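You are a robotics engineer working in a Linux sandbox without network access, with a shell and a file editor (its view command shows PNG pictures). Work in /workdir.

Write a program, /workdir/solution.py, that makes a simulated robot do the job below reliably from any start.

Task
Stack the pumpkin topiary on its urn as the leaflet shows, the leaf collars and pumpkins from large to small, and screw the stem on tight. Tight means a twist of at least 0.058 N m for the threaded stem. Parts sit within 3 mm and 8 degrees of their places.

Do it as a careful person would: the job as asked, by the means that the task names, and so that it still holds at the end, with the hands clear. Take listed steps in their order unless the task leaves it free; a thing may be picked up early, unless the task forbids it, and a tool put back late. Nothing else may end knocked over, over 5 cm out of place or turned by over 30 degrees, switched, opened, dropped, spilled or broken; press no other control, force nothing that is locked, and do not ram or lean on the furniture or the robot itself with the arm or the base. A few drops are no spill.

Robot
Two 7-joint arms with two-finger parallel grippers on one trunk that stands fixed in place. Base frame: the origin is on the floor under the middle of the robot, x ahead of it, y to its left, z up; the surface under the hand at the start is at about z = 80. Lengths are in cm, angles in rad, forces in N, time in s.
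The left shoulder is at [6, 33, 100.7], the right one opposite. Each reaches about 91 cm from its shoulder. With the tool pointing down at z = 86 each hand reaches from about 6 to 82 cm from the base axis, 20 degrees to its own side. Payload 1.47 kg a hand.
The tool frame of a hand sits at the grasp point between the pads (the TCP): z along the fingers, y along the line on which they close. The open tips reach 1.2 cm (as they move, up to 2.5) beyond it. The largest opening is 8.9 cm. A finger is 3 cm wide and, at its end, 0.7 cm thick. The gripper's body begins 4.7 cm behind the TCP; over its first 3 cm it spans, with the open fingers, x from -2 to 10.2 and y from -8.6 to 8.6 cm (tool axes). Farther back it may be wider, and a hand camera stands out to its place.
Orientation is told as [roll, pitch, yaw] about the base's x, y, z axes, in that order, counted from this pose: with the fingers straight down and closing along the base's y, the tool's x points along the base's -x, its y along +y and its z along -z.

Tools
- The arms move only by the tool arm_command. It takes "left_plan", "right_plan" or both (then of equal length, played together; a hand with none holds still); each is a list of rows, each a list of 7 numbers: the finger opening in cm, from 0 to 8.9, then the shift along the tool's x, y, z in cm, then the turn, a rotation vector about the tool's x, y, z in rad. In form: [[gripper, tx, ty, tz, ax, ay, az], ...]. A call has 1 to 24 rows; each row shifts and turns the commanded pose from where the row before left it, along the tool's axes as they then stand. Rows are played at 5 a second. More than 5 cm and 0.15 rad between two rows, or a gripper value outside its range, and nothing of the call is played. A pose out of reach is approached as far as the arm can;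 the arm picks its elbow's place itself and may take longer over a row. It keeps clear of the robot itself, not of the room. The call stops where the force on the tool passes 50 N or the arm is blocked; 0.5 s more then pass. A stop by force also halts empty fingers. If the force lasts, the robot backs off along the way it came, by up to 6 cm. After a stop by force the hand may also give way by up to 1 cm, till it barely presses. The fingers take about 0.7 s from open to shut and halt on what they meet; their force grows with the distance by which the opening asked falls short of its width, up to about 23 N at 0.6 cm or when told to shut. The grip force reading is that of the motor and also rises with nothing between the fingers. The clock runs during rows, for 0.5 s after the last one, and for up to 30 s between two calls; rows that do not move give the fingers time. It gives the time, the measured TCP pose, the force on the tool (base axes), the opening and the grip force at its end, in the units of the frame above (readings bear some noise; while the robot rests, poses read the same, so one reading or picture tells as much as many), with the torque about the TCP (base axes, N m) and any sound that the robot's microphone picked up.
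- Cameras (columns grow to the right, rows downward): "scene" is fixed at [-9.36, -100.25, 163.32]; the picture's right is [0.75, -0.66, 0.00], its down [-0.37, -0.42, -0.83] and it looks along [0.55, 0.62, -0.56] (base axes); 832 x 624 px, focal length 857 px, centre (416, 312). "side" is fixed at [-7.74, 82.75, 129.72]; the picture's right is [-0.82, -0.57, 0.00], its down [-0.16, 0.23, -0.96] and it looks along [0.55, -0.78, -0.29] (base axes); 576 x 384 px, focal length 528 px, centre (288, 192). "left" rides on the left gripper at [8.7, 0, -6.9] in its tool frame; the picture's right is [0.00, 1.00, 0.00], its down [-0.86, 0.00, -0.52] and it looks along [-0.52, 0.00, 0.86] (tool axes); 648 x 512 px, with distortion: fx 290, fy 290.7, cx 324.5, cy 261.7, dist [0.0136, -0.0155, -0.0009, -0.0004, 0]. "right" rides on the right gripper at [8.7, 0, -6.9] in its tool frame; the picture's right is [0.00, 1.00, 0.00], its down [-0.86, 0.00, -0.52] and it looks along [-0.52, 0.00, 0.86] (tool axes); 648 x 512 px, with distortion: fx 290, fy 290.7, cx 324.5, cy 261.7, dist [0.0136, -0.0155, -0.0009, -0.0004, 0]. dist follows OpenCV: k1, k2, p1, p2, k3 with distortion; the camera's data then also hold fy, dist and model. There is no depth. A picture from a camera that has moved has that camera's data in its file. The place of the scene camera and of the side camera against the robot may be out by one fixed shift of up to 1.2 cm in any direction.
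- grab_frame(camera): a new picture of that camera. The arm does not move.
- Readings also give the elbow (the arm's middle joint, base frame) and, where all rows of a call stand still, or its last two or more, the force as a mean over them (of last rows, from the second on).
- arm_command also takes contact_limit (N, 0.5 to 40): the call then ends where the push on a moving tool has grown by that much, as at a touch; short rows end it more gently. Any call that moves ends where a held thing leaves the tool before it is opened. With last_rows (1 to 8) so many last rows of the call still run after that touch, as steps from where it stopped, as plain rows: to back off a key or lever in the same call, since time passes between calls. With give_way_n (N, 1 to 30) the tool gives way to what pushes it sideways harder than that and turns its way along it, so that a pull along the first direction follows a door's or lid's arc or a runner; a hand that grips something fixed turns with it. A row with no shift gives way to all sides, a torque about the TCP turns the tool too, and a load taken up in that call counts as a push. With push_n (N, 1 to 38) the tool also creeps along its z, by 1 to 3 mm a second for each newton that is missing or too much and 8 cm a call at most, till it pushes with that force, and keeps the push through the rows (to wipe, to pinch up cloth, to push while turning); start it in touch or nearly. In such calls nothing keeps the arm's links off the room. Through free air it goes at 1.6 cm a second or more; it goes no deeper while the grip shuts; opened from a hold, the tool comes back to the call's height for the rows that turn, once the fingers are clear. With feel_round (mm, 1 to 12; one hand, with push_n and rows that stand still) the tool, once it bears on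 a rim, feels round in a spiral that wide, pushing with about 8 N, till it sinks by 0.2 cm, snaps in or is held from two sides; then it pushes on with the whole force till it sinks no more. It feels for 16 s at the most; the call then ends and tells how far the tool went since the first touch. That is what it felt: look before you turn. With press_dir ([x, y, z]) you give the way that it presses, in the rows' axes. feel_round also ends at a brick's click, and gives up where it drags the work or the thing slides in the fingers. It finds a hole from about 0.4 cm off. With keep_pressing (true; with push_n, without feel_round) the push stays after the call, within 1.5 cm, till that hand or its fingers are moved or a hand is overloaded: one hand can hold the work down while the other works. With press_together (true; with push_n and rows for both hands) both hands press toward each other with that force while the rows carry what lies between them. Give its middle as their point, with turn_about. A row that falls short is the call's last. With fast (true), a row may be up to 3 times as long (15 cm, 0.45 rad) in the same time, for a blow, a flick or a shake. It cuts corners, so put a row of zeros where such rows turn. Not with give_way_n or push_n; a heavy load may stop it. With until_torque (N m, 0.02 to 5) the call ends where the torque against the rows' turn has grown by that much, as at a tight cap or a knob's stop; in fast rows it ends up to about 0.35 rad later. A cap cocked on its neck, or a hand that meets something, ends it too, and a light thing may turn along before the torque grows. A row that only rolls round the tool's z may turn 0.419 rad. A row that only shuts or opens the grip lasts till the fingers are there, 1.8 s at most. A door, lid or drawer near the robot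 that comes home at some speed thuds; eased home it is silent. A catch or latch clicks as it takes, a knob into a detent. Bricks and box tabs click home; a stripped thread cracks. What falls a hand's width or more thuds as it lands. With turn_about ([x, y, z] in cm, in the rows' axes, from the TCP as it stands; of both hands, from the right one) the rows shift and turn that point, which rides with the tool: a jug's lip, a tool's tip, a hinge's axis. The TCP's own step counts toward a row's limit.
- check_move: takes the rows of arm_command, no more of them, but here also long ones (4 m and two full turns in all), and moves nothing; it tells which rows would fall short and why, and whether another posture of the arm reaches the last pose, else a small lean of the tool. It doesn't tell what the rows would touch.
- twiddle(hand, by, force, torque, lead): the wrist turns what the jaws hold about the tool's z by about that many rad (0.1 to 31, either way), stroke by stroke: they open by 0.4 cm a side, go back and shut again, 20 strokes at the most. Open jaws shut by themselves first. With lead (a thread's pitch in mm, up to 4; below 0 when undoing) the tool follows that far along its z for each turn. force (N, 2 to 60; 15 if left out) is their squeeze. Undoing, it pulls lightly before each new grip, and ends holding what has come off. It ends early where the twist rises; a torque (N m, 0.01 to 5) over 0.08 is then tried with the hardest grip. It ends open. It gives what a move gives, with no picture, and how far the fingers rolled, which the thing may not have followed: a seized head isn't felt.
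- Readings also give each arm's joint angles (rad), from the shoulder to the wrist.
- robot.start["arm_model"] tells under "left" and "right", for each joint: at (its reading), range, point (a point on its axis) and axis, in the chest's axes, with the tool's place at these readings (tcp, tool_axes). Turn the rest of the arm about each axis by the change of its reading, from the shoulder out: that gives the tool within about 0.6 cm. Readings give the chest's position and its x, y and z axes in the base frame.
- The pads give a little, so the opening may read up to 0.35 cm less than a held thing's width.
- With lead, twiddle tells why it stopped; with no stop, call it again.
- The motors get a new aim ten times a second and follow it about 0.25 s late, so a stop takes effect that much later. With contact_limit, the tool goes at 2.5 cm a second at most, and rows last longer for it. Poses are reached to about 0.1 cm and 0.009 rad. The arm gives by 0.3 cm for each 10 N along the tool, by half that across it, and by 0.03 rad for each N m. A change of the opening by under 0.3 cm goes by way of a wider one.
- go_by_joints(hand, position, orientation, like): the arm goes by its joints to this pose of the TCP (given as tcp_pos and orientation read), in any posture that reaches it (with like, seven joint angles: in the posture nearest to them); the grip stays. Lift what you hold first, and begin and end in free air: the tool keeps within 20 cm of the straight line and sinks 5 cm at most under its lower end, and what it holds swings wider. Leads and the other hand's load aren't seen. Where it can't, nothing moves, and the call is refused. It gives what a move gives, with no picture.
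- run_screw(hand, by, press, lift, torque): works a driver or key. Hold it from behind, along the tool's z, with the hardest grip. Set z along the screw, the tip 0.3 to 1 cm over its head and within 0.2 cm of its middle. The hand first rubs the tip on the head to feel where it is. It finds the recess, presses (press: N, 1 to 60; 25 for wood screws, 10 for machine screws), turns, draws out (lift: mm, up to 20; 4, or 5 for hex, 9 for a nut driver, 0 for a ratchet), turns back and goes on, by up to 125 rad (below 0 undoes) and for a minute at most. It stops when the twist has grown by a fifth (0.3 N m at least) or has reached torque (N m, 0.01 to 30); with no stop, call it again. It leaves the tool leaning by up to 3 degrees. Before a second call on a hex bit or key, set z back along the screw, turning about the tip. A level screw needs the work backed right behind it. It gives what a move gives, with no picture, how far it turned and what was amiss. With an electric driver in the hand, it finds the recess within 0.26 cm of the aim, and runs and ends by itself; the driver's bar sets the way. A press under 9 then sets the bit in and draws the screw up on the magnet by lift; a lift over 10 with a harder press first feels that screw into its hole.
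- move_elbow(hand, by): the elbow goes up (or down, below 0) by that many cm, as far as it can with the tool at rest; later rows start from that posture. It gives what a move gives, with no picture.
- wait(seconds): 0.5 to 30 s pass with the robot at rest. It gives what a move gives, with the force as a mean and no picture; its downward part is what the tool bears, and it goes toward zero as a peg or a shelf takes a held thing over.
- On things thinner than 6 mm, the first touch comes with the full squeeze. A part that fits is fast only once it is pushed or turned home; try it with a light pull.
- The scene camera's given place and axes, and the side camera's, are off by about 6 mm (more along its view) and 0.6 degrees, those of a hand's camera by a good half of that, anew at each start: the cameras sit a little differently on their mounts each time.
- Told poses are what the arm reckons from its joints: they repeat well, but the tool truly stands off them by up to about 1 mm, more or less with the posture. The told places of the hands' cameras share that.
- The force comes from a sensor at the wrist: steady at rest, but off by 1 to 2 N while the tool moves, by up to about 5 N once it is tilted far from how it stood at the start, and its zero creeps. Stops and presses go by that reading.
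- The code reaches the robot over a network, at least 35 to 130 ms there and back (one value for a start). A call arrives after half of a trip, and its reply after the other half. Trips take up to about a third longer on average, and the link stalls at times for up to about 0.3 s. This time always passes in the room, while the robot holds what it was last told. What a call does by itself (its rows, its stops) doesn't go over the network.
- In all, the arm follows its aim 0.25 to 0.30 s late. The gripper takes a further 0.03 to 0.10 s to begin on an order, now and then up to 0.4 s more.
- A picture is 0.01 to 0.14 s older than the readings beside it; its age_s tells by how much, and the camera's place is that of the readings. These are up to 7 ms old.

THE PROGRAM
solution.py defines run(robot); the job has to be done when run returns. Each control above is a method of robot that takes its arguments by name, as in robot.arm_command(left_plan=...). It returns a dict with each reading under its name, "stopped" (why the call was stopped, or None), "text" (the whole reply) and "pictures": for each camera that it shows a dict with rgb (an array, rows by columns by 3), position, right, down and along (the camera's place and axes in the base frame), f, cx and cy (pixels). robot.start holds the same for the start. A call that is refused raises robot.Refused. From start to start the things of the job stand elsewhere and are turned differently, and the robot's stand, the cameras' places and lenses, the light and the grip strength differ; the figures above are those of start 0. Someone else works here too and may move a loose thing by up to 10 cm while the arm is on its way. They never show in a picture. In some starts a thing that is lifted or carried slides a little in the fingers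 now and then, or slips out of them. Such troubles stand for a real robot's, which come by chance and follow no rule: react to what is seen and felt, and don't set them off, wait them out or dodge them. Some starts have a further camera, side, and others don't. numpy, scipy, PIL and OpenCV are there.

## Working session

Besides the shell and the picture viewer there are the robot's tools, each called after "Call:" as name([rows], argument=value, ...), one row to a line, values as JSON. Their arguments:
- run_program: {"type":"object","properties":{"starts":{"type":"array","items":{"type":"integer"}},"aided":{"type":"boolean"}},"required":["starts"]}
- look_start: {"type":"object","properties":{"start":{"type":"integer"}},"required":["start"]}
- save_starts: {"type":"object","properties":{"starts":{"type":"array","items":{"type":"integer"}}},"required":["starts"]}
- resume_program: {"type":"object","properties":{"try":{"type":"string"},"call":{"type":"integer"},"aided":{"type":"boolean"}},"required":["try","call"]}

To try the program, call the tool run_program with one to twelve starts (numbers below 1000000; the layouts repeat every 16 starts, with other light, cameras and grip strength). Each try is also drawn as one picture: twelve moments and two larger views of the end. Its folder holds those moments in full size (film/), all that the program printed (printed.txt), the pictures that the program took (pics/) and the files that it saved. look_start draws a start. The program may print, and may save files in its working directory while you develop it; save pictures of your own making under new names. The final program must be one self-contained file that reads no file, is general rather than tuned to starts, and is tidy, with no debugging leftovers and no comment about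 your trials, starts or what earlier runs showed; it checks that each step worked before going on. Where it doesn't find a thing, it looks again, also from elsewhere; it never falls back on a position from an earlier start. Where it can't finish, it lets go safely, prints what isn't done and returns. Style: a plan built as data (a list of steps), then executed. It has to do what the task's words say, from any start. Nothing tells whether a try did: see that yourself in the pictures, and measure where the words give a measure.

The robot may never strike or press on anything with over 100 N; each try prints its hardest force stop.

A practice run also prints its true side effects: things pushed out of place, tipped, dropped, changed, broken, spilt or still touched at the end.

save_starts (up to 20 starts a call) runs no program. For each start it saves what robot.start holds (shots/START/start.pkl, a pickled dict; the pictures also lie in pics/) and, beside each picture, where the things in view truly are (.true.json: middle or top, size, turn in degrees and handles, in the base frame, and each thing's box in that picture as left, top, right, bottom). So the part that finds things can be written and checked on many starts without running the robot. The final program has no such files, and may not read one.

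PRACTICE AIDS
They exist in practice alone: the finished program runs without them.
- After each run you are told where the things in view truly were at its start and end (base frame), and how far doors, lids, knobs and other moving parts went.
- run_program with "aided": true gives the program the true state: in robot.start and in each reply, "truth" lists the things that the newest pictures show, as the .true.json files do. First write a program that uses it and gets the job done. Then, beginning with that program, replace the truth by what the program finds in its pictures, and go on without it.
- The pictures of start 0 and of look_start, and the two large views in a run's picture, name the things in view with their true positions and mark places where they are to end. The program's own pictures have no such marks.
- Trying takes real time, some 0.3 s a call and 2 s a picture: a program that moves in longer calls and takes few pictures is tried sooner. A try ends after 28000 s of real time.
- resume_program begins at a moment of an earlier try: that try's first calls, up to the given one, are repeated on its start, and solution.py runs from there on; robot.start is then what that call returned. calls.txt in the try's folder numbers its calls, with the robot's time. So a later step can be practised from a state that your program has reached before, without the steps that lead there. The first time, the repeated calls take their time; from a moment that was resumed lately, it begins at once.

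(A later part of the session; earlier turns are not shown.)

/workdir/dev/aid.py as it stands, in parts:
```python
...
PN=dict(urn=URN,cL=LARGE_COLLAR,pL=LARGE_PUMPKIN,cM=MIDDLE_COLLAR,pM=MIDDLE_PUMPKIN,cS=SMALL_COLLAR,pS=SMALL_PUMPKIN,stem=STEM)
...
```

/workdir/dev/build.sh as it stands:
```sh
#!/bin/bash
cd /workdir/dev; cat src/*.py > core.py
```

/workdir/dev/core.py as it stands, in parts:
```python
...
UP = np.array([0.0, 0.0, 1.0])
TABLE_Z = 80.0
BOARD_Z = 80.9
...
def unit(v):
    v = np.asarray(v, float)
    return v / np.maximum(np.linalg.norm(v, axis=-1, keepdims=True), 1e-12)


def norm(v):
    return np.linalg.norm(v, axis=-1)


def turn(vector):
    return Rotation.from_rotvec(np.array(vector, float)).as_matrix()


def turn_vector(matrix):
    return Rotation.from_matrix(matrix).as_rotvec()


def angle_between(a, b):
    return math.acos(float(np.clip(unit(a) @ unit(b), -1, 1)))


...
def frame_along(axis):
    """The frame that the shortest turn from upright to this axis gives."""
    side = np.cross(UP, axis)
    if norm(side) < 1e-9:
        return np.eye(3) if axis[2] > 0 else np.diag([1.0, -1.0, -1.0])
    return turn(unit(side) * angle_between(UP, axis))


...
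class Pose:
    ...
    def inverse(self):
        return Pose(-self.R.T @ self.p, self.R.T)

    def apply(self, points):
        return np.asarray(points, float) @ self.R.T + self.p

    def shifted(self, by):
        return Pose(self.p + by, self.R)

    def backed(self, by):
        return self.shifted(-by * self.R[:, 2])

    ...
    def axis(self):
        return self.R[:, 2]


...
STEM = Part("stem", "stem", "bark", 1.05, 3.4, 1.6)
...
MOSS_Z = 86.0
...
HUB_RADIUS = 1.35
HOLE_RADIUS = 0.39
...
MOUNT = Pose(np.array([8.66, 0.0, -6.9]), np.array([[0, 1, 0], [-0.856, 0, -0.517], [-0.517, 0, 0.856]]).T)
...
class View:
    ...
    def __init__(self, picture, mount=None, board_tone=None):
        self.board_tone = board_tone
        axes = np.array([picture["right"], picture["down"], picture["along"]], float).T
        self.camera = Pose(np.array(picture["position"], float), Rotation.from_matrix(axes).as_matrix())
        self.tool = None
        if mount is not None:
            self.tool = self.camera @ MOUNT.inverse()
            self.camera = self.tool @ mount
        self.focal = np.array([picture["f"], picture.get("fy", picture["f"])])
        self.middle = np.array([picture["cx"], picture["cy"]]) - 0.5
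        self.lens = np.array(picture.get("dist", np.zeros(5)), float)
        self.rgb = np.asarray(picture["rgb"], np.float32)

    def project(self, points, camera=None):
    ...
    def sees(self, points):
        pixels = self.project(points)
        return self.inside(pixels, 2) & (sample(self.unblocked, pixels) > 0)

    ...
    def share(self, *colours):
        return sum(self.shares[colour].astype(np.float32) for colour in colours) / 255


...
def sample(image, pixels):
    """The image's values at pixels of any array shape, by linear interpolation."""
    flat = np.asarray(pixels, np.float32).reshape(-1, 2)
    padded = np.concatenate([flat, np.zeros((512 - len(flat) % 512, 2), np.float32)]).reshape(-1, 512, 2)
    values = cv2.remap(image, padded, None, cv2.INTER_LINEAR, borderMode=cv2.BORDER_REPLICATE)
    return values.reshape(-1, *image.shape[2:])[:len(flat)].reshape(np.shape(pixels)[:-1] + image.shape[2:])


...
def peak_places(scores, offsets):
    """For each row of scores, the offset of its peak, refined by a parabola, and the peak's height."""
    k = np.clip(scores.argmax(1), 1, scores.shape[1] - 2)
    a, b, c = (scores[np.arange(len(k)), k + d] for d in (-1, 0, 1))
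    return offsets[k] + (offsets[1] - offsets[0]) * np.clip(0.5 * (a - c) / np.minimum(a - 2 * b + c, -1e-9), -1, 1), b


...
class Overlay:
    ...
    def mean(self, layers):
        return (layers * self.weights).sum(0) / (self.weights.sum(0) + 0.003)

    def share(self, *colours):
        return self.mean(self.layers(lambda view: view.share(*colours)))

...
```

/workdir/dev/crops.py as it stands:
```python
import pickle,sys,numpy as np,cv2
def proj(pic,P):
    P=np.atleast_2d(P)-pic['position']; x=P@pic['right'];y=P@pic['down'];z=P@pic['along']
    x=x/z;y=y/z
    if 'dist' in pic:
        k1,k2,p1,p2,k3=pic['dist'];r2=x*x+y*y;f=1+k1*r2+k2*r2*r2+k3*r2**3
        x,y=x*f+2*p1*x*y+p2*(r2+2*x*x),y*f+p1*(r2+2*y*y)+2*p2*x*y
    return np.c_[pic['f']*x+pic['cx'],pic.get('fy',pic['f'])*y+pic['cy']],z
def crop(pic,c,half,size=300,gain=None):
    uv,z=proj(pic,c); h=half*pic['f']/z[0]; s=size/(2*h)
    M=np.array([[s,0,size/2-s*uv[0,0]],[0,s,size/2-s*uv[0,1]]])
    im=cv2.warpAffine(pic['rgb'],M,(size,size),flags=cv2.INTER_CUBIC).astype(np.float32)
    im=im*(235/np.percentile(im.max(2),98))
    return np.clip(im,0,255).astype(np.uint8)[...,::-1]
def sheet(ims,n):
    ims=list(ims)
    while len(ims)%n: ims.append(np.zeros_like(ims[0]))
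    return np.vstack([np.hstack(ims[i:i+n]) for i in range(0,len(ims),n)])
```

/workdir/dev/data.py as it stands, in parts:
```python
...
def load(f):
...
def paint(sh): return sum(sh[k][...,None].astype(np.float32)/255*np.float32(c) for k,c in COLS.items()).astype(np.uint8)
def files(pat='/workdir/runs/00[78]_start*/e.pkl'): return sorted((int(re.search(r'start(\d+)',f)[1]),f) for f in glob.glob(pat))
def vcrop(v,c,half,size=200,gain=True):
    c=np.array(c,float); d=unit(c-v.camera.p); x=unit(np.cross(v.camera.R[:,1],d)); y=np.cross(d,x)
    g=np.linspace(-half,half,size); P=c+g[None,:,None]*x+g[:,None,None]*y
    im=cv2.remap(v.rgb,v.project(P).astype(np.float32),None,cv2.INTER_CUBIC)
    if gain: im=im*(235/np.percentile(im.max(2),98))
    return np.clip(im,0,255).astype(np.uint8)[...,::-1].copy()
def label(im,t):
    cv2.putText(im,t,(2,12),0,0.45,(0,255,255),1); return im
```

View /workdir/dev/v.jpg

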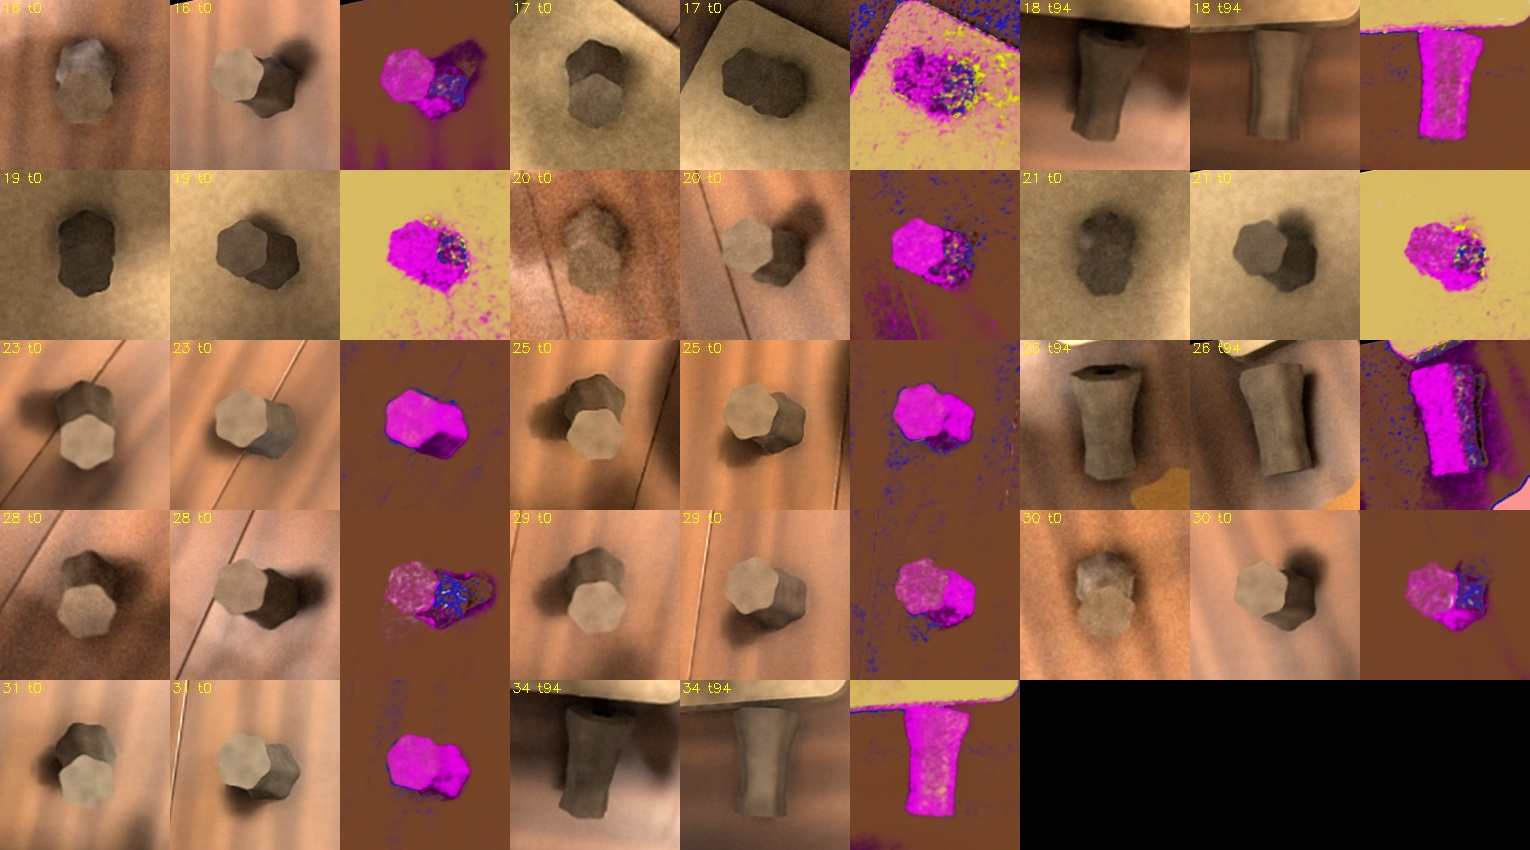

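View /workdir/dev/v2.jpg

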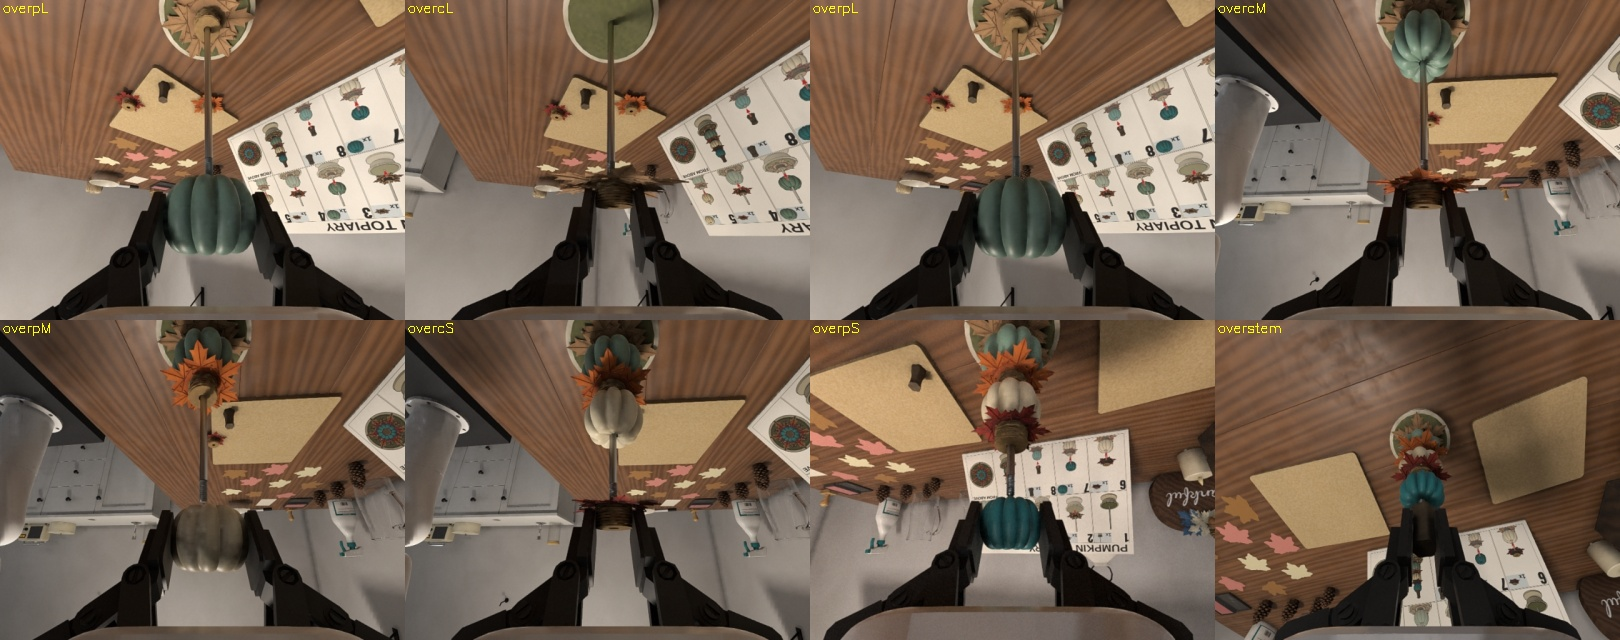

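```bash
cd /workdir && cat > dev/src/70_fit.py <<'E'
# ---------------------------------------------------------------- measuring things from close by

def circle(radius, z=0.0, count=24):
    """Points on a level circle and the outward directions there."""
    angles = np.arange(count) * 2 * np.pi / count
    outward = np.stack([np.cos(angles), np.sin(angles), 0 * angles], -1)
    return radius * outward + z * UP, outward


def profile_of(part):
    """(radius, height) along the side of a pumpkin or of the stem, from the bottom up."""
    if part.kind == "stem":
        return np.array([(0.8, -1.7), (0.98, -1.69), (0.95, -1.45), (0.8, -0.9), (0.72, -0.2), (0.7, 0.6), (0.75, 1.3),
                         (0.78, 1.69), (0.6, 1.7)])
    angles = np.linspace(-1.75, 1.75, 19)
    return np.stack([part.radius * (SHAPE[0] + SHAPE[1] * np.cos(angles)), SHAPE[2] * part.height / 2 * np.sin(angles)], -1)
SHAPE = [0.42, 0.55, 1.0]


def silhouette(part):
    """A trace that gives the points where a camera's sight grazes the part, and the normals there."""
    profile, outward = profile_of(part), circle(1, count=36)[1]
    slope = unit(unit(np.diff(profile, axis=0, prepend=profile[:1])) + unit(np.diff(profile, axis=0, append=profile[-1:])))
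    mesh = np.stack([profile[:, :1, None] * outward + profile[:, 1:, None] * UP,
                     slope[:, 1:, None] * outward - slope[:, :1, None] * UP], 2)

    def trace(eye):
        facing = ((eye - mesh[:, :, 0]) * mesh[:, :, 1]).sum(-1)
        grazed = []
        for a, b, at, to in ((facing[:-1], facing[1:], mesh[:-1], mesh[1:]),
                             (facing, np.roll(facing, 1, 1), mesh, np.roll(mesh, 1, 1))):
            turns = a * b < 0
            grazed.append(at[turns] + (a / (a - b + 1e-12))[turns, None, None] * (to - at)[turns])
        return np.concatenate(grazed).transpose(1, 0, 2)
    return trace


def rim(radius, z):
    """A trace of a circle on a top face, which shows only from above."""
    points, outward = circle(radius, z, max(20, int(12 * radius)))
    return lambda eye: (points, outward) if unit(eye - z * UP)[2] > 0.4 else (points[:0], outward[:0])


def traced(view, pose, trace):
    """The trace's points that the camera sees, their pixels, and the outward directions in the picture."""
    points, normals = trace(pose.inverse().apply(view.camera.p))
    seen = view.sees(pose.apply(points))
    pixels = view.project(pose.apply(points[seen]))
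    return points[seen], pixels, unit(view.project(pose.apply(points[seen] + 0.01 * normals[seen])) - pixels)


def colour_edge(*colours):
    """An edge is scored from the pixels just inside and just outside it; this one by where these colours end."""
    def score(view, inner, outer):
        image = view.share(*colours)
        return sample(image, inner) - sample(image, outer)
    return score


def hole_edge(view, inner, outer):
    return np.tanh((sample(view.tones, outer) - sample(view.tones, inner))[..., 0] / 0.6)


def stem_edge(view, inner, outer):
    contrast = norm((sample(view.tones, outer) - sample(view.tones, inner)) / (0.5, 0.09, 0.15))
    return 0.6 * np.tanh(contrast) + 0.4 * colour_edge("bark", "crate")(view, inner, outer)


def search(views, pose, shifts, outlines, width):
    """The mean edge score of the outlines, each a trace and its edge, for each shift of the pose."""
    total, count = np.zeros(len(shifts)), 0
    for view in views:
        for trace, edge in outlines:
            points, _, outward = traced(view, pose, trace)
            pixels = view.project(pose.apply(points) + shifts[:, None])
            total += edge(view, pixels - width * outward, pixels + width * outward).sum(1)
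            count += len(points)
    return total / max(count, 1)


def settle(views, pose, outlines, stiffness, reaches=(6, 4, 3, 2)):
    """Fits the pose to the edges near its outlines. Stiffness holds back shifts along x, y, z and tilts.
    Gives the pose and, for each outline, the share of it that lies on an edge."""
    first = pose
    for reach in reaches:
        offsets, marks = np.arange(-reach - 0.5, reach + 0.6, 0.5), []
        for kind, (trace, edge) in enumerate(outlines):
            for view in views:
                points, pixels, outward = traced(view, pose, trace)
                along = pixels[:, None] + offsets[:, None] * outward[:, None]
                found, strength = peak_places(edge(view, along - 1.5 * outward[:, None], along + 1.5 * outward[:, None]), offsets)
                marks.append((view, points, outward, pixels + found[:, None] * outward, np.clip(2.5 * strength - 0.25, 0, 1), kind))

        def moved(step):
            return Pose(pose.p + step[:3], pose.R @ turn([*step[3:5], 0]))

        def misses(step, weighted=True):
            now = moved(step)
            return [(((view.project(now.apply(points)) - targets) * outward).sum(1) + step[5 + kind]) * (weight if weighted else 1)
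                    for view, points, outward, targets, weight, kind in marks]

        def costs(step):
            now = moved(step)
            drift = np.concatenate([now.p - first.p, turn_vector(first.R.T @ now.R)[:2]]) * np.array(stiffness)[[0, 1, 2, 3, 3]]
            return np.concatenate([m / (1 + (m / reach * 2) ** 2) ** 0.35 for m in misses(step)] + [drift, 2 * step[5:]])
        step = least_squares(costs, np.zeros(5 + len(outlines)), max_nfev=8).x
        on_edge = [(np.abs(miss) < 2) * mark[4] for miss, mark in zip(misses(step, False), marks)]
        pose = moved(step)
    shares = [np.concatenate(on_edge[k * len(views):(k + 1) * len(views)]) for k in range(len(outlines))]
    return pose, [share.sum() / max(len(share), 15) for share in shares]


def lattice(reach, step, rises):
    steps = np.arange(-reach, reach + 1e-6, step)
    return np.stack(np.meshgrid(steps, steps, rises), -1).reshape(-1, 3)


def hole_darkness(views, middles, axes):
    """How plainly a hole shows at each of these places, each with its axis."""
    total = np.zeros(len(middles))
    side = unit(np.cross(axes, (0.8, 0.6, 0.01)))
    ring = np.einsum("ka,nab->nkb", circle(HOLE_RADIUS, count=12)[0][:, :2], np.stack([side, np.cross(axes, side)], 1))
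    for view in views:
        inner, outer = (view.project(middles[:, None] + size * ring) for size in (0.55, 1.5))
        facing = (unit(view.camera.p - middles) * axes).sum(-1)
        total += np.sort(hole_edge(view, inner, outer), 1)[:, 1:7].mean(1) * (facing > 0.3) * view.sees(middles)
    return total / len(views)


def measure_urn(views, place):
    outlines = [(rim(MOSS_RADIUS, 0), colour_edge("moss"))]
    pose, shifts = Pose(np.array([*place[:2], MOSS_Z]), np.eye(3)), lattice(2, 0.25, [0])
    pose = pose.shifted(shifts[search(views, pose, shifts, outlines, 3).argmax()])
    pose, (share,) = settle(views, pose, outlines, (0, 0, 5, 1000))
    return Pose(np.array([*pose.p[:2], MOSS_Z]), np.eye(3)), share
MOSS_RADIUS = 4.35


def measure_collar(views, part, place):
    tops = np.array([*place[:2], 0]) + lattice(1.35, 0.15, np.arange(81.4, 83.1, 0.25))
    top = tops[hole_darkness(views, tops, np.tile(UP, (len(tops), 1))).argmax()]
    outlines = [(rim(HOLE_RADIUS, 0), hole_edge), (rim(HUB_RADIUS - 0.1, 0), colour_edge("twine"))]
    pose, (share, _) = settle(views, Pose(top, np.eye(3)), outlines, (0, 0, 0, 1000), (3, 2))

    leaves = np.vstack([circle(r, LEAF_DEPTH, int(16 * r))[0] for r in np.arange(2.0, 0.85 * part.radius, 0.2)])
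    images = [cv2.GaussianBlur(view.share(part.colour), (0, 0), 1.5) for view in views]
    best = np.zeros(3)
    for reach, step in ((0.42, 0.06), (0.06, 0.015)):
        tries = best + lattice(reach, step, np.arange(-2, 3) * step * 2)
        points = pose.p + (leaves - tries[:, None, 2:] * UP) @ turn(tries * (1, 1, 0)).transpose(0, 2, 1)
        seen = np.array([sample(image, view.project(points)) for view, image in zip(views, images)])
        best = tries[(seen.var(0).mean(1) / (seen.var((0, 2)) + 1e-3)).argmin()]
    print('leaf',best[2],end=' ')
    return Pose(pose.p, turn(best * (1, 1, 0))).backed(part.height / 2), share * min(1, 4 * seen.mean())
LEAF_DEPTH = -1.35


def measure_pumpkin(views, part, place):
    body = (silhouette(part), colour_edge(part.colour))
    pose, shifts = Pose(np.array([*place[:2], TABLE_Z + part.height / 2]), np.eye(3)), lattice(1.5, 0.3, [0, 0.45, 0.9])
    pose = pose.shifted(shifts[search(views, pose, shifts, [body], 6).argmax()])
    pose, (share,) = settle(views, pose, [body], (0, 0, 0, 30), (8, 5))
    depth = 0.82 * part.height / 2
    axes = np.vstack([circle(math.sin(tilt), math.cos(tilt), int(1 + 120 * math.sin(tilt)))[0] for tilt in np.arange(0, 1.3, 0.05)])
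    darkness = hole_darkness(views, pose.p + depth * axes, axes)
    if darkness.max() > 0.3:
        pose = Pose(pose.p, frame_along(axes[darkness.argmax()]))
        pose, (share, _) = settle(views, pose, [body, (rim(HOLE_RADIUS, depth), hole_edge)], (0, 0, 0, 0), (4, 3, 3))
        return pose, share
    print('nohole',darkness.max(),end=' ')
    fits = [settle(views, Pose(pose.p, frame_along(axis)), [body], (0, 0, 0, 3)) for axis in circle(0.92, 0.39, 6)[0]]
    pose, (share,) = max(fits, key=lambda fit: fit[1])
    return Pose(pose.p, frame_along(pose.axis * np.sign(pose.axis[2]))), share


def measure_stem(views, place):
    body = (silhouette(STEM), stem_edge)
    standing = [(Pose(np.array([*place[:2], TABLE_Z + 1.7]), np.eye(3)), [body, (rim(0.78, 1.7), stem_edge)], 1000)]
    lying = [(Pose(np.array([*place[:2], TABLE_Z + 0.9]), frame_along(axis)), [body], 10) for axis in circle(1, -0.06, 16)[0]]
    shifts, tries = lattice(1.8, 0.2, [0, BOARD_Z - TABLE_Z]), []
    for pose, outlines, stiffness in standing + lying:
        scores = search(views, pose, shifts, outlines, 3)
        tries.append((scores.max(), pose.shifted(shifts[scores.argmax()]), outlines, stiffness))
    tries = tries[:1] + sorted(tries[1:], key=lambda one: -one[0])[:4]
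    fits = [settle(views, pose, outlines, (0, 0, 10, stiffness), (4, 3, 2)) for _, pose, outlines, stiffness in tries]
    print('stem',np.array([t[0] for t in tries]),np.array([f[1][0] for f in fits]),end=' ')
    pose, shares = max(fits, key=lambda fit: fit[1][0])
    return pose, shares[0]


def measure(views, part, place):
    """The pose of a part's middle, with z along its hole, and how well that fits the pictures, from 0 to 1."""
    if part.kind == "urn":
        return measure_urn(views, place)
    if part.kind == "stem":
        return measure_stem(views, place)
    return (measure_collar if part.kind == "collar" else measure_pumpkin)(views, part, place)


E
python3 - <<'E'
p='/workdir/dev/src/35_view.py'; s=open(p).read()
s=s.replace('''        return sum(self.shares[colour].astype(np.float32) for colour in colours) / 255
''','''        if colours not in self.summed:
            self.summed[colours] = sum(self.shares[colour].astype(np.float32) for colour in colours) / 255
        return self.summed[colours]
''').replace("        self.board_tone = board_tone\n","        self.board_tone, self.summed = board_tone, {}\n")
open(p,'w').write(s)
E
dev/build.sh; cat > dev/t_fit.py <<'E'
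import sys,time; sys.path.insert(0,'/workdir/dev')
from data import *
import core
rng=np.random.default_rng(0)
names=sys.argv[1].split(',')
for s,f in files():
    if len(sys.argv)>2 and str(s) not in sys.argv[2].split(','): continue
    L,T,M=load(f)
    for n in names:
        es=[e for e in L if e['tag']=='close '+n]
        if len(es)<3: continue
        t=es[1]['T'][n]; c=np.array(t['centre']); V=[e['view'] for e in es]; t0=time.time()
        if n=='urn': c[2]=86
        print(n.ljust(4),s,end=' ')
        pose,q=measure(V,PN[n],c+rng.uniform(-.6,.6,3))
        print(pose.p-c,'tilt %.1f/%d'%(np.degrees(angle_between(pose.axis,UP)),t['tilt']),'q %.2f'%q,'%.1fs'%(time.time()-t0),'NOMOUNT' if M[es[0]['cam']] is MOUNT else '')
E
python3 dev/t_fit.py urn,pL,pM,pS | sort -s -k1,1
```

```text
pL   16 [-0.06  0.05  0.15] tilt 1.4/0 q 0.58 0.2s 
pL   17 [-0.01 -0.08  0.01] tilt 1.3/0 q 0.52 0.2s 
pL   18 [ 0.03 -0.13  0.19] tilt 29.1/29 q 0.61 0.2s 
pL   19 [-0.01 -0.    0.05] tilt 1.8/0 q 0.63 0.2s 
pL   20 [-0.22  0.07 -0.8 ] tilt 1.5/0 q 0.59 0.2s NOMOUNT
pL   21 [0.03 0.09 0.03] tilt 0.5/0 q 0.56 0.2s 
pL   23 [-0.2  -0.04  0.11] tilt 2.6/0 q 0.56 0.2s 
pL   25 [ 0.06  0.08 -0.09] tilt 24.3/25 q 0.62 0.2s NOMOUNT
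pL   26 [ 0.04  0.08 -0.  ] tilt 1.1/0 q 0.56 0.2s 
pL   28 [-0.08 -0.06  0.  ] tilt 1.1/0 q 0.53 0.2s 
pL   29 [-0.11 -0.03 -0.05] tilt 18.3/20 q 0.52 0.2s 
pL   30 [0.06 0.   0.01] tilt 1.3/0 q 0.56 0.2s 
pL   31 [-0.02 -0.   -0.01] tilt 1.5/0 q 0.47 0.2s 
pL   34 [-0.01 -0.13  0.16] tilt 28.8/29 q 0.71 0.2s 
pM   16 [-0.06 -0.03 -0.09] tilt 2.3/0 q 0.50 0.2s 
pM   17 [-0.06 -0.19  0.06] tilt 2.1/0 q 0.43 0.2s 
pM   19 [-0.29 -0.13 -0.01] tilt 2.4/180 q 0.53 0.2s 
pM   20 [-0.18 -0.19 -0.81] tilt 31.4/29 q 0.37 0.2s NOMOUNT
pM   21 [-0.15  0.02  0.02] tilt 2.2/0 q 0.51 0.2s 
pM   23 [-0.33 -0.07  0.09] tilt 6.6/0 q 0.32 0.2s 
pM   25 [ 0.16 -0.2  -0.07] tilt 4.2/0 q 0.25 0.2s NOMOUNT
pM   26 [-0.01  0.02  0.06] tilt 2.0/0 q 0.46 0.2s 
pM   28 [-0.06 -0.09  0.02] tilt 1.8/0 q 0.37 0.2s 
pM   29 [-0.09 -0.12 -0.  ] tilt 3.7/0 q 0.31 0.2s 
pM   30 [-0.01  0.01  0.01] tilt 2.4/0 q 0.37 0.2s 
pM   31 [-0.06  0.01 -0.07] tilt 22.5/22 q 0.44 0.2s 
pM   34 [-0.1  -0.29 -0.04] tilt 12.9/180 q 0.20 0.2s 
pS   16 [ 0.02 -0.06 -0.04] tilt 2.4/0 q 0.64 0.2s 
pS   17 [-0.05 -0.13  0.1 ] tilt 1.9/0 q 0.63 0.2s 
pS   18 [-0.09 -0.06 -0.07] tilt 2.1/0 q 0.70 0.2s 
pS   19 [ 0.02 -0.    0.04] tilt 1.7/0 q 0.80 0.2s 
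pS   20 [-0.1   0.09  0.06] tilt 1.4/0 q 0.74 0.2s 
pS   21 [-0.01  0.04 -0.04] tilt 67.1/118 q 0.87 0.2s 
pS   23 [-0.11 -0.12  0.1 ] tilt 1.9/0 q 0.66 0.2s 
pS   25 [ 0.06 -0.15  0.17] tilt 2.5/0 q 0.74 0.2s 
pS   26 [-0.02  0.13  0.08] tilt 1.7/0 q 0.73 0.2s 
pS   28 [-0.05 -0.04 -0.02] tilt 2.1/0 q 0.73 0.2s 
pS   29 [-0.06 -0.14 -0.03] tilt 2.2/180 q 0.75 0.2s 
pS   30 [ 0.07  0.09 -0.02] tilt 1.7/180 q 0.59 0.2s 
pS   31 [-0.05  0.01  0.17] tilt 2.7/0 q 0.72 0.2s 
pS   34 [ 0.06  0.05 -0.08] tilt 0.8/0 q 0.67 0.2s 
urn  16 [0.04 0.15 0.  ] tilt 0.0/0 q 0.96 0.2s 
urn  17 [-0.05  0.11  0.  ] tilt 0.0/0 q 0.97 0.1s 
urn  18 [ 0.2  -0.09  0.  ] tilt 0.0/0 q 0.97 0.1s 
urn  19 [ 0.05 -0.    0.  ] tilt 0.0/0 q 0.97 0.1s 
urn  20 [0.04 0.13 0.  ] tilt 0.0/0 q 0.97 0.1s 
urn  21 [-0.03 -0.    0.  ] tilt 0.0/0 q 0.97 0.1s 
urn  23 [ 0.01 -0.22  0.  ] tilt 0.0/0 q 0.97 0.1s 
urn  25 [ 0.01 -0.12  0.  ] tilt 0.0/0 q 0.96 0.1s 
urn  26 [0.08 0.16 0.  ] tilt 0.0/0 q 0.95 0.1s 
urn  28 [0.02 0.01 0.  ] tilt 0.0/0 q 0.97 0.1s 
urn  29 [0.02 0.01 0.  ] tilt 0.0/0 q 0.96 0.1s 
urn  30 [-0.   0.1  0. ] tilt 0.0/0 q 0.97 0.1s 
urn  31 [-0.03 -0.02  0.  ] tilt 0.0/0 q 0.97 0.1s 
urn  34 [ 0.13 -0.07  0.  ] tilt 0.0/0 q 0.97 0.1s 
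```

```bash
cd /workdir && python3 dev/t_fit.py cL,cM,cS,stem | sort -s -k1,1
```

```text
cL   16 leaf -0.03 [ 0.11  0.15 -0.16] tilt 12.0/14 q 1.00 0.4s 
cL   17 leaf -0.06 [-0.06  0.15 -0.03] tilt 1.2/0 q 0.99 0.3s 
cL   18 leaf 0.0 [ 0.13 -0.12  0.05] tilt 11.2/14 q 1.00 0.3s 
cL   19 leaf -0.03 [ 0.01 -0.06 -0.08] tilt 1.2/0 q 1.00 0.3s 
cL   20 leaf -0.12 [ 0.02  0.06 -0.04] tilt 1.2/0 q 1.00 0.3s 
cL   21 leaf 0.0 [-0.09 -0.06 -0.1 ] tilt 1.9/0 q 1.00 0.3s 
cL   23 leaf 0.03 [-0.04  0.04 -0.07] tilt 2.4/0 q 1.00 0.3s 
cL   25 leaf -0.06 [-0.   -0.17  0.05] tilt 8.6/10 q 1.00 0.4s 
cL   26 leaf 0.0 [0.07 0.03 0.03] tilt 2.4/0 q 1.00 0.3s 
cL   28 leaf 0.03 [ 0.09  0.02 -0.04] tilt 9.6/10 q 1.00 0.3s 
cL   29 leaf -0.09 [ 0.04 -0.04 -0.03] tilt 6.9/10 q 1.00 0.3s 
cL   30 leaf -0.03 [-0.04  0.01  0.06] tilt 14.7/15 q 1.00 0.3s 
cL   31 leaf -0.06 [-0.03 -0.03  0.  ] tilt 1.2/0 q 1.00 0.3s 
cL   34 leaf -0.06 [ 0.02 -0.07 -0.02] tilt 12.0/14 q 0.95 0.3s 
cM   16 leaf -0.06 [-0.09  0.11 -0.08] tilt 5.2/8 q 1.00 0.2s 
cM   17 leaf -0.06 [-0.08  0.09 -0.07] tilt 1.9/0 q 1.00 0.2s 
cM   18 leaf 0.0 [ 0.11 -0.08 -0.04] tilt 0.0/0 q 1.00 0.3s 
cM   19 leaf 0.0 [ 0.01 -0.04 -0.1 ] tilt 1.9/0 q 1.00 0.2s 
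cM   20 leaf -0.06 [ 0.04  0.13 -0.12] tilt 13.8/16 q 1.00 0.3s 
cM   21 leaf -0.03 [-0.04 -0.04 -0.17] tilt 0.0/0 q 1.00 0.2s 
cM   23 leaf -0.03 [-0.01  0.04 -0.1 ] tilt 1.9/0 q 1.00 0.2s 
cM   25 leaf 0.0 [ 0.12 -0.04  0.05] tilt 1.7/0 q 1.00 0.2s 
cM   26 leaf -0.09 [ 0.08  0.   -0.08] tilt 11.2/14 q 1.00 0.2s 
cM   28 leaf -0.09 [ 0.09  0.04 -0.02] tilt 8.2/10 q 1.00 0.2s 
cM   29 leaf -0.06 [ 0.08 -0.06 -0.17] tilt 2.4/0 q 0.97 0.3s 
cM   30 leaf -0.06 [ 0.05  0.01 -0.05] tilt 1.9/0 q 0.98 0.2s 
cM   31 leaf -0.09 [-0.04  0.07  0.01] tilt 13.9/17 q 1.00 0.2s 
cM   34 leaf -0.03 [ 0.02 -0.03 -0.08] tilt 0.0/0 q 1.00 0.3s 
cS   16 leaf -0.12 [-0.03  0.07 -0.17] tilt 1.9/0 q 0.95 0.2s 
cS   17 leaf -0.03 [-0.03  0.08 -0.01] tilt 0.0/0 q 1.00 0.2s 
cS   18 leaf 0.0 [ 0.09 -0.23 -0.05] tilt 8.6/16 q 1.00 0.2s 
cS   19 leaf -0.03 [-0.02 -0.07 -0.12] tilt 2.6/0 q 0.99 0.2s 
cS   20 leaf -0.15 [-0.01  0.07 -0.27] tilt 2.6/0 q 1.00 0.2s 
cS   21 leaf -0.03 [-0.06  0.06 -0.16] tilt 1.2/0 q 0.99 0.2s 
cS   23 leaf 0.15 [-0.13 -0.13 -0.09] tilt 2.4/19 q 0.92 0.2s 
cS   25 leaf -0.06 [-0.03 -0.07  0.01] tilt 9.6/16 q 1.00 0.2s 
cS   26 leaf -0.09 [ 0.03  0.11 -0.11] tilt 0.9/0 q 1.00 0.2s 
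cS   28 leaf 0.06 [ 0.04 -0.24 -0.04] tilt 2.6/18 q 1.00 0.2s 
cS   29 leaf -0.15 [-0.04  0.01 -0.21] tilt 9.8/15 q 1.00 0.2s 
cS   30 leaf -0.03 [ 0.07 -0.06  0.01] tilt 8.6/16 q 1.00 0.2s 
cS   31 leaf -0.03 [-0.02 -0.13  0.04] tilt 10.3/19 q 1.00 0.2s 
cS   34 leaf -0.06 [-0.04 -0.14 -0.12] tilt 9.5/16 q 1.00 0.2s 
stem 16 stem [0.55 0.37 0.36 0.35 0.33] [0.86 0.31 0.31 0.32 0.38] [-0.03  0.08 -0.01] tilt 0.0/0 q 0.86 0.6s 
stem 17 stem [0.51 0.42 0.41 0.41 0.4 ] [0.75 0.52 0.49 0.45 0.55] [-0.04  0.04  0.01] tilt 0.0/0 q 0.75 0.6s 
stem 18 stem [0.39 0.65 0.56 0.53 0.49] [0.45 0.9  0.65 0.66 0.67] [-0.    0.04 -0.09] tilt 96.3/94 q 0.90 0.6s 
stem 19 stem [0.55 0.37 0.36 0.36 0.35] [0.86 0.37 0.34 0.32 0.31] [ 0.02 -0.05 -0.08] tilt 0.0/0 q 0.86 0.7s 
stem 20 stem [0.64 0.41 0.4  0.4  0.4 ] [0.87 0.42 0.4  0.38 0.44] [-0.02  0.12  0.07] tilt 0.0/0 q 0.87 0.6s 
stem 21 stem [0.56 0.35 0.34 0.33 0.33] [0.82 0.36 0.34 0.25 0.28] [-0.01 -0.01 -0.12] tilt 0.0/0 q 0.82 0.6s 
stem 23 stem [0.59 0.39 0.37 0.37 0.36] [0.9  0.3  0.36 0.26 0.38] [-0.06 -0.02  0.06] tilt 0.0/0 q 0.90 0.7s 
stem 25 stem [0.66 0.42 0.42 0.41 0.4 ] [0.9  0.41 0.47 0.44 0.38] [ 0.04 -0.25  0.05] tilt 0.0/0 q 0.90 0.7s 
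stem 26 stem [0.4  0.54 0.53 0.52 0.51] [0.42 0.58 0.63 0.72 0.62] [0.09 0.03 0.09] tilt 88.2/94 q 0.72 0.6s 
stem 28 stem [0.57 0.38 0.37 0.37 0.36] [0.85 0.38 0.53 0.37 0.41] [0.05 0.05 0.04] tilt 0.0/0 q 0.85 0.6s 
stem 29 stem [0.58 0.34 0.32 0.32 0.31] [0.9  0.34 0.3  0.29 0.32] [-0.   -0.11 -0.06] tilt 0.0/0 q 0.90 0.6s 
stem 30 stem [0.61 0.39 0.37 0.37 0.36] [0.89 0.29 0.3  0.33 0.25] [0.   0.01 0.01] tilt 0.0/0 q 0.89 0.6s 
stem 31 stem [0.58 0.41 0.35 0.34 0.34] [0.89 0.27 0.3  0.31 0.3 ] [-0.07  0.06 -0.14] tilt 0.0/0 q 0.89 0.7s 
stem 34 stem [0.36 0.61 0.56 0.49 0.47] [0.39 0.9  0.69 0.68 0.56] [ 0.09  0.11 -0.01] tilt 95.4/94 q 0.90 0.7s 
```

```bash
cd /workdir && rm -f dev/v.png && cat > dev/lobes.py <<'E'
import sys,time; sys.path.insert(0,'/workdir/dev')
from data import *
import core
rows={}
for s,f in files():
    L,T,M=load(f)
    for n in ('pL','pM','pS'):
        es=[e for e in L if e['tag']=='close '+n]
        if len(es)<3: continue
        t=es[1]['T'][n]; c=np.array(t['centre']); V=[e['view'] for e in es]; part=PN[n]
        if t['tilt']==118: continue
        pose,q=measure(V,part,c)
        pose=Pose(pose.p,pose.R@turn([0,0,np.radians(t['yaw'])]))
        ang=np.linspace(0.15,1.25,12); P=np.array([circle(part.radius*(0.42+0.55*np.cos(a)),part.height/2*np.sin(a),360)[0] for a in ang])
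        N=unit(P/np.array([1,1,0.6])); acc=0; W=0
        for v in V:
            w=np.clip((unit(v.camera.p-pose.apply(P))*(N@pose.R.T)).sum(-1)-0.2,0,1)
            l=sample(v.tones,v.project(pose.apply(P)))[...,0]
            l=ndimage.gaussian_filter1d(l,1.5,1,mode='wrap')-ndimage.gaussian_filter1d(l,6,1,mode='wrap')
            acc=acc+l*w; W=W+w
        g=acc.sum(0)/W.sum(0)
        # outline
        out=[[] for _ in range(360)]
        R=np.zeros(360);Wr=np.zeros(360)
        for v in V:
            eye=pose.inverse().apply(v.camera.p); D=circle(1,count=360)[1]
            aa=np.linspace(-1,1,81); Q=(part.radius*(0.42+0.55*np.cos(aa)))[:,None,None]*D+(part.height/2*np.sin(aa))[:,None,None]*UP
            Nn=(part.height/2*np.cos(aa))[:,None,None]*D+(part.radius*0.55*np.sin(aa))[:,None,None]*UP
            k=np.abs((unit(eye-Q)*unit(Nn)).sum(-1)).argmin(0); Q=Q[k,np.arange(360)]
            sc=np.linspace(0.8,1.2,41); px=v.project(pose.apply(Q[:,None]*sc[:,None]))
            e=stem_edge(v,px[:,:-6],px[:,6:])*0+np.tanh(norm((sample(v.tones,px[:,:-6])-sample(v.tones,px[:,6:]))/(0.5,0.09,0.15))/2)+colour_edge(part.colour,*(['felt'] if n=='pM' else []))(v,px[:,:-6],px[:,6:])
            r,st_=peak_places(e,sc[3:-3]); r=r-ndimage.gaussian_filter1d(r,15,mode='wrap'); R+=r;Wr+=1
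        rows.setdefault(n,[]).append((s,t['tilt'],g,R/Wr))
pickle.dump(rows,open('/workdir/dev/lobes.pkl','wb'))
cols=[]
for n in rows:
    ims=[]
    for s,t,g,r in rows[n]:
        im=np.vstack([np.tile(128+g/g.std()*45,(14,1)),np.tile(128+r*3000,(14,1)),np.zeros((4,360))]); im=cv2.resize(np.uint8(np.clip(im,0,255)),(540,32))
        im=cv2.cvtColor(np.hstack([np.zeros((32,70),np.uint8),im]),cv2.COLOR_GRAY2BGR); ims.append(label(im,f'{s} t{t}'))
    while len(ims)<14: ims.append(ims[0]*0)
    cols.append(np.vstack(ims))
cv2.imwrite('/workdir/dev/v.png',np.hstack(cols))
E
python3 dev/lobes.py
```

```text
(no output)
```

View /workdir/dev/v.png

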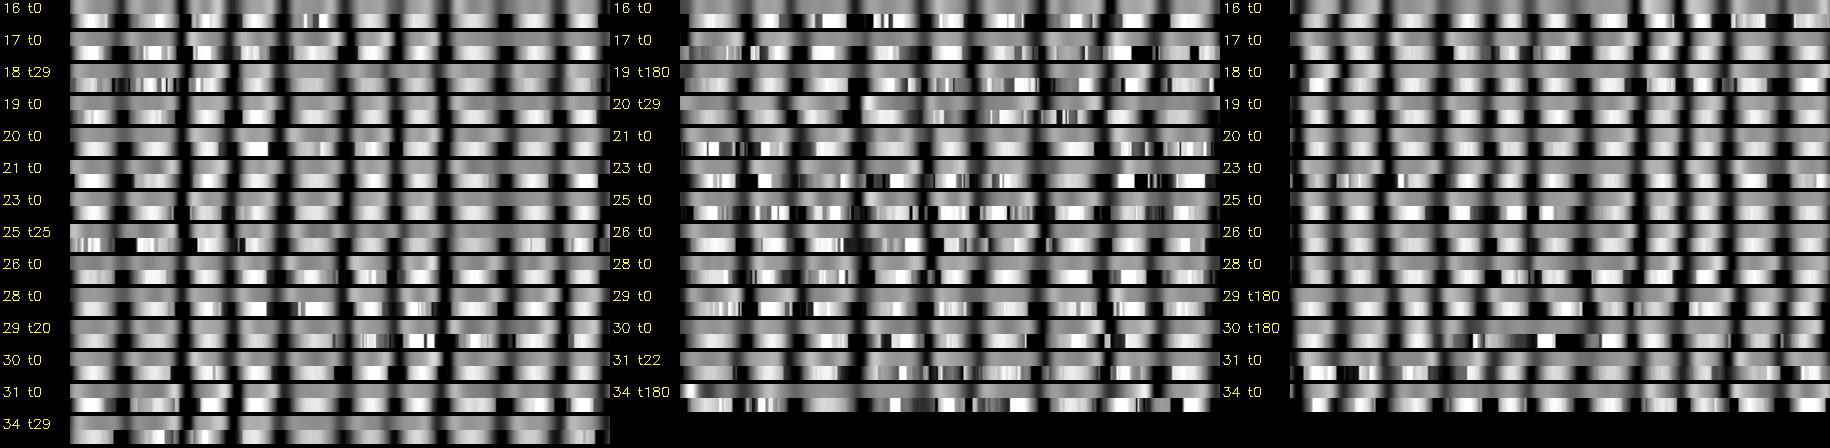

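```bash
cd /workdir && python3 - <<'E'
import pickle,numpy as np
from scipy import ndimage
from scipy.signal import find_peaks
np.set_printoptions(precision=2,suppress=True,linewidth=200)
rows=pickle.load(open('dev/lobes.pkl','rb'))
for n,R in rows.items():
    z=lambda x:(x-x.mean())/x.std()
    m=np.mean([z(g)+z(np.clip(r,-.04,.04)) for s,t,g,r in R if t==0],0)
    ms=ndimage.gaussian_filter1d(m,1.5,mode='wrap')
    k=find_peaks(np.tile(-ms,3),distance=15,prominence=1)[0]; k=k[(k>=360)&(k<720)]-360
    f=[(i+0.5*(ms[i-1]-ms[(i+1)%360])/(ms[i-1]-2*ms[i]+ms[(i+1)%360])) for i in k]
    print(n,np.round(f,1).tolist(),np.round(np.diff(np.r_[f,f[0]+360])))
    tpl=np.zeros(360); x=np.arange(360)
    for a in f: tpl-=np.exp(-0.5*(((x-a+180)%360-180)/3)**2)
    cc=lambda a,b:np.fft.irfft(np.fft.rfft(z(a))*np.conj(np.fft.rfft(z(b)))).max()/360
    print(' self mirror',cc(tpl,tpl[::-1]))
    for s,t,g,r in R:
        r=np.clip(r,-.04,.04); both=z(g)+z(r)
        print('  ',s,t,'%.2f %.2f | %.2f %.2f | %.2f %.2f'%(cc(g,tpl),cc(g,tpl[::-1]),cc(r,tpl),cc(r,tpl[::-1]),cc(both,tpl),cc(both,tpl[::-1])))
E
```

```text
pL [33.4, 74.8, 107.5, 141.5, 183.9, 217.1, 249.4, 291.7, 326.8, 356.2] [41. 33. 34. 42. 33. 32. 42. 35. 29. 37.]
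 self mirror 0.9662447129640864
   16 0 0.89 0.87 | 0.83 0.83 | 0.90 0.88
   17 0 0.74 0.71 | 0.81 0.81 | 0.85 0.83
   18 29 0.72 0.69 | 0.81 0.81 | 0.82 0.80
   19 0 0.83 0.77 | 0.85 0.83 | 0.89 0.85
   20 0 0.80 0.83 | 0.81 0.82 | 0.87 0.88
   21 0 0.73 0.67 | 0.83 0.82 | 0.85 0.81
   23 0 0.88 0.84 | 0.83 0.84 | 0.91 0.89
   25 25 0.64 0.59 | 0.75 0.75 | 0.79 0.75
   26 0 0.75 0.78 | 0.82 0.82 | 0.86 0.88
   28 0 0.68 0.76 | 0.80 0.80 | 0.82 0.86
   29 20 0.82 0.83 | 0.81 0.81 | 0.88 0.88
   30 0 0.82 0.82 | 0.81 0.81 | 0.89 0.88
   31 0 0.64 0.56 | 0.80 0.80 | 0.78 0.72
   34 29 0.73 0.72 | 0.82 0.81 | 0.82 0.82
pM [43.7, 77.1, 119.2, 164.1, 197.4, 240.2, 283.4, 318.1, 359.4] [33. 42. 45. 33. 43. 43. 35. 41. 44.]
 self mirror 0.9560514428369875
   16 0 0.71 0.68 | 0.73 0.72 | 0.78 0.76
   17 0 0.66 0.68 | 0.54 0.56 | 0.69 0.72
   19 180 0.74 0.76 | 0.70 0.73 | 0.79 0.82
   20 29 0.44 0.45 | 0.75 0.76 | 0.70 0.72
   21 0 0.85 0.81 | 0.74 0.72 | 0.85 0.82
   23 0 0.80 0.78 | 0.59 0.59 | 0.79 0.78
   25 0 0.74 0.74 | 0.69 0.70 | 0.82 0.82
   26 0 0.71 0.68 | 0.68 0.66 | 0.79 0.76
   28 0 0.73 0.74 | 0.73 0.74 | 0.79 0.80
   29 0 0.77 0.73 | 0.77 0.75 | 0.83 0.80
   30 0 0.74 0.73 | 0.71 0.69 | 0.83 0.81
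   31 22 0.73 0.72 | 0.69 0.66 | 0.79 0.77
   34 180 0.65 0.60 | 0.53 0.59 | 0.75 0.75
pS [3.7, 32.0, 62.7, 100.6, 132.5, 160.2, 195.7, 232.8, 262.1, 291.3, 327.9] [28. 31. 38. 32. 28. 35. 37. 29. 29. 37. 36.]
 self mirror 0.9937094681129224
   16 0 0.61 0.63 | 0.79 0.79 | 0.78 0.79
   17 0 0.72 0.71 | 0.83 0.82 | 0.86 0.84
   18 0 0.60 0.61 | 0.79 0.79 | 0.79 0.79
   19 0 0.82 0.80 | 0.87 0.86 | 0.89 0.88
   20 0 0.87 0.87 | 0.86 0.86 | 0.90 0.90
   23 0 0.66 0.67 | 0.79 0.79 | 0.80 0.81
   25 0 0.81 0.80 | 0.81 0.82 | 0.85 0.85
   26 0 0.76 0.74 | 0.87 0.86 | 0.87 0.86
   28 0 0.74 0.73 | 0.81 0.82 | 0.87 0.86
   29 180 0.79 0.77 | 0.84 0.85 | 0.87 0.87
   30 180 0.74 0.74 | 0.55 0.55 | 0.70 0.70
   31 0 0.76 0.77 | 0.73 0.73 | 0.84 0.83
   34 0 0.61 0.61 | 0.81 0.81 | 0.82 0.82
```

```bash
cd /workdir && rm -f dev/v.jpg; python3 - <<'E'
import sys; sys.path.insert(0,'/workdir/dev')
from data import *
from crops import sheet
ims=[]
for s,f in files():
    if s not in (23,28,31): continue
    L,T,M=load(f)
    es=[e for e in L if e['tag']=='close cS']
    for e in es:
        t=e['T']['cS']; v=e['view']
        ims.append(label(vcrop(v,t['centre'],4,220),f"{s} t{t['tilt']}"))
        v.rgb=paint(v.shares)[...,::-1].astype(np.float32)
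        ims.append(vcrop(v,t['centre'],4,220,False))
cv2.imwrite('dev/v.jpg',sheet(ims,6))
E
```

```text
(no output)
```

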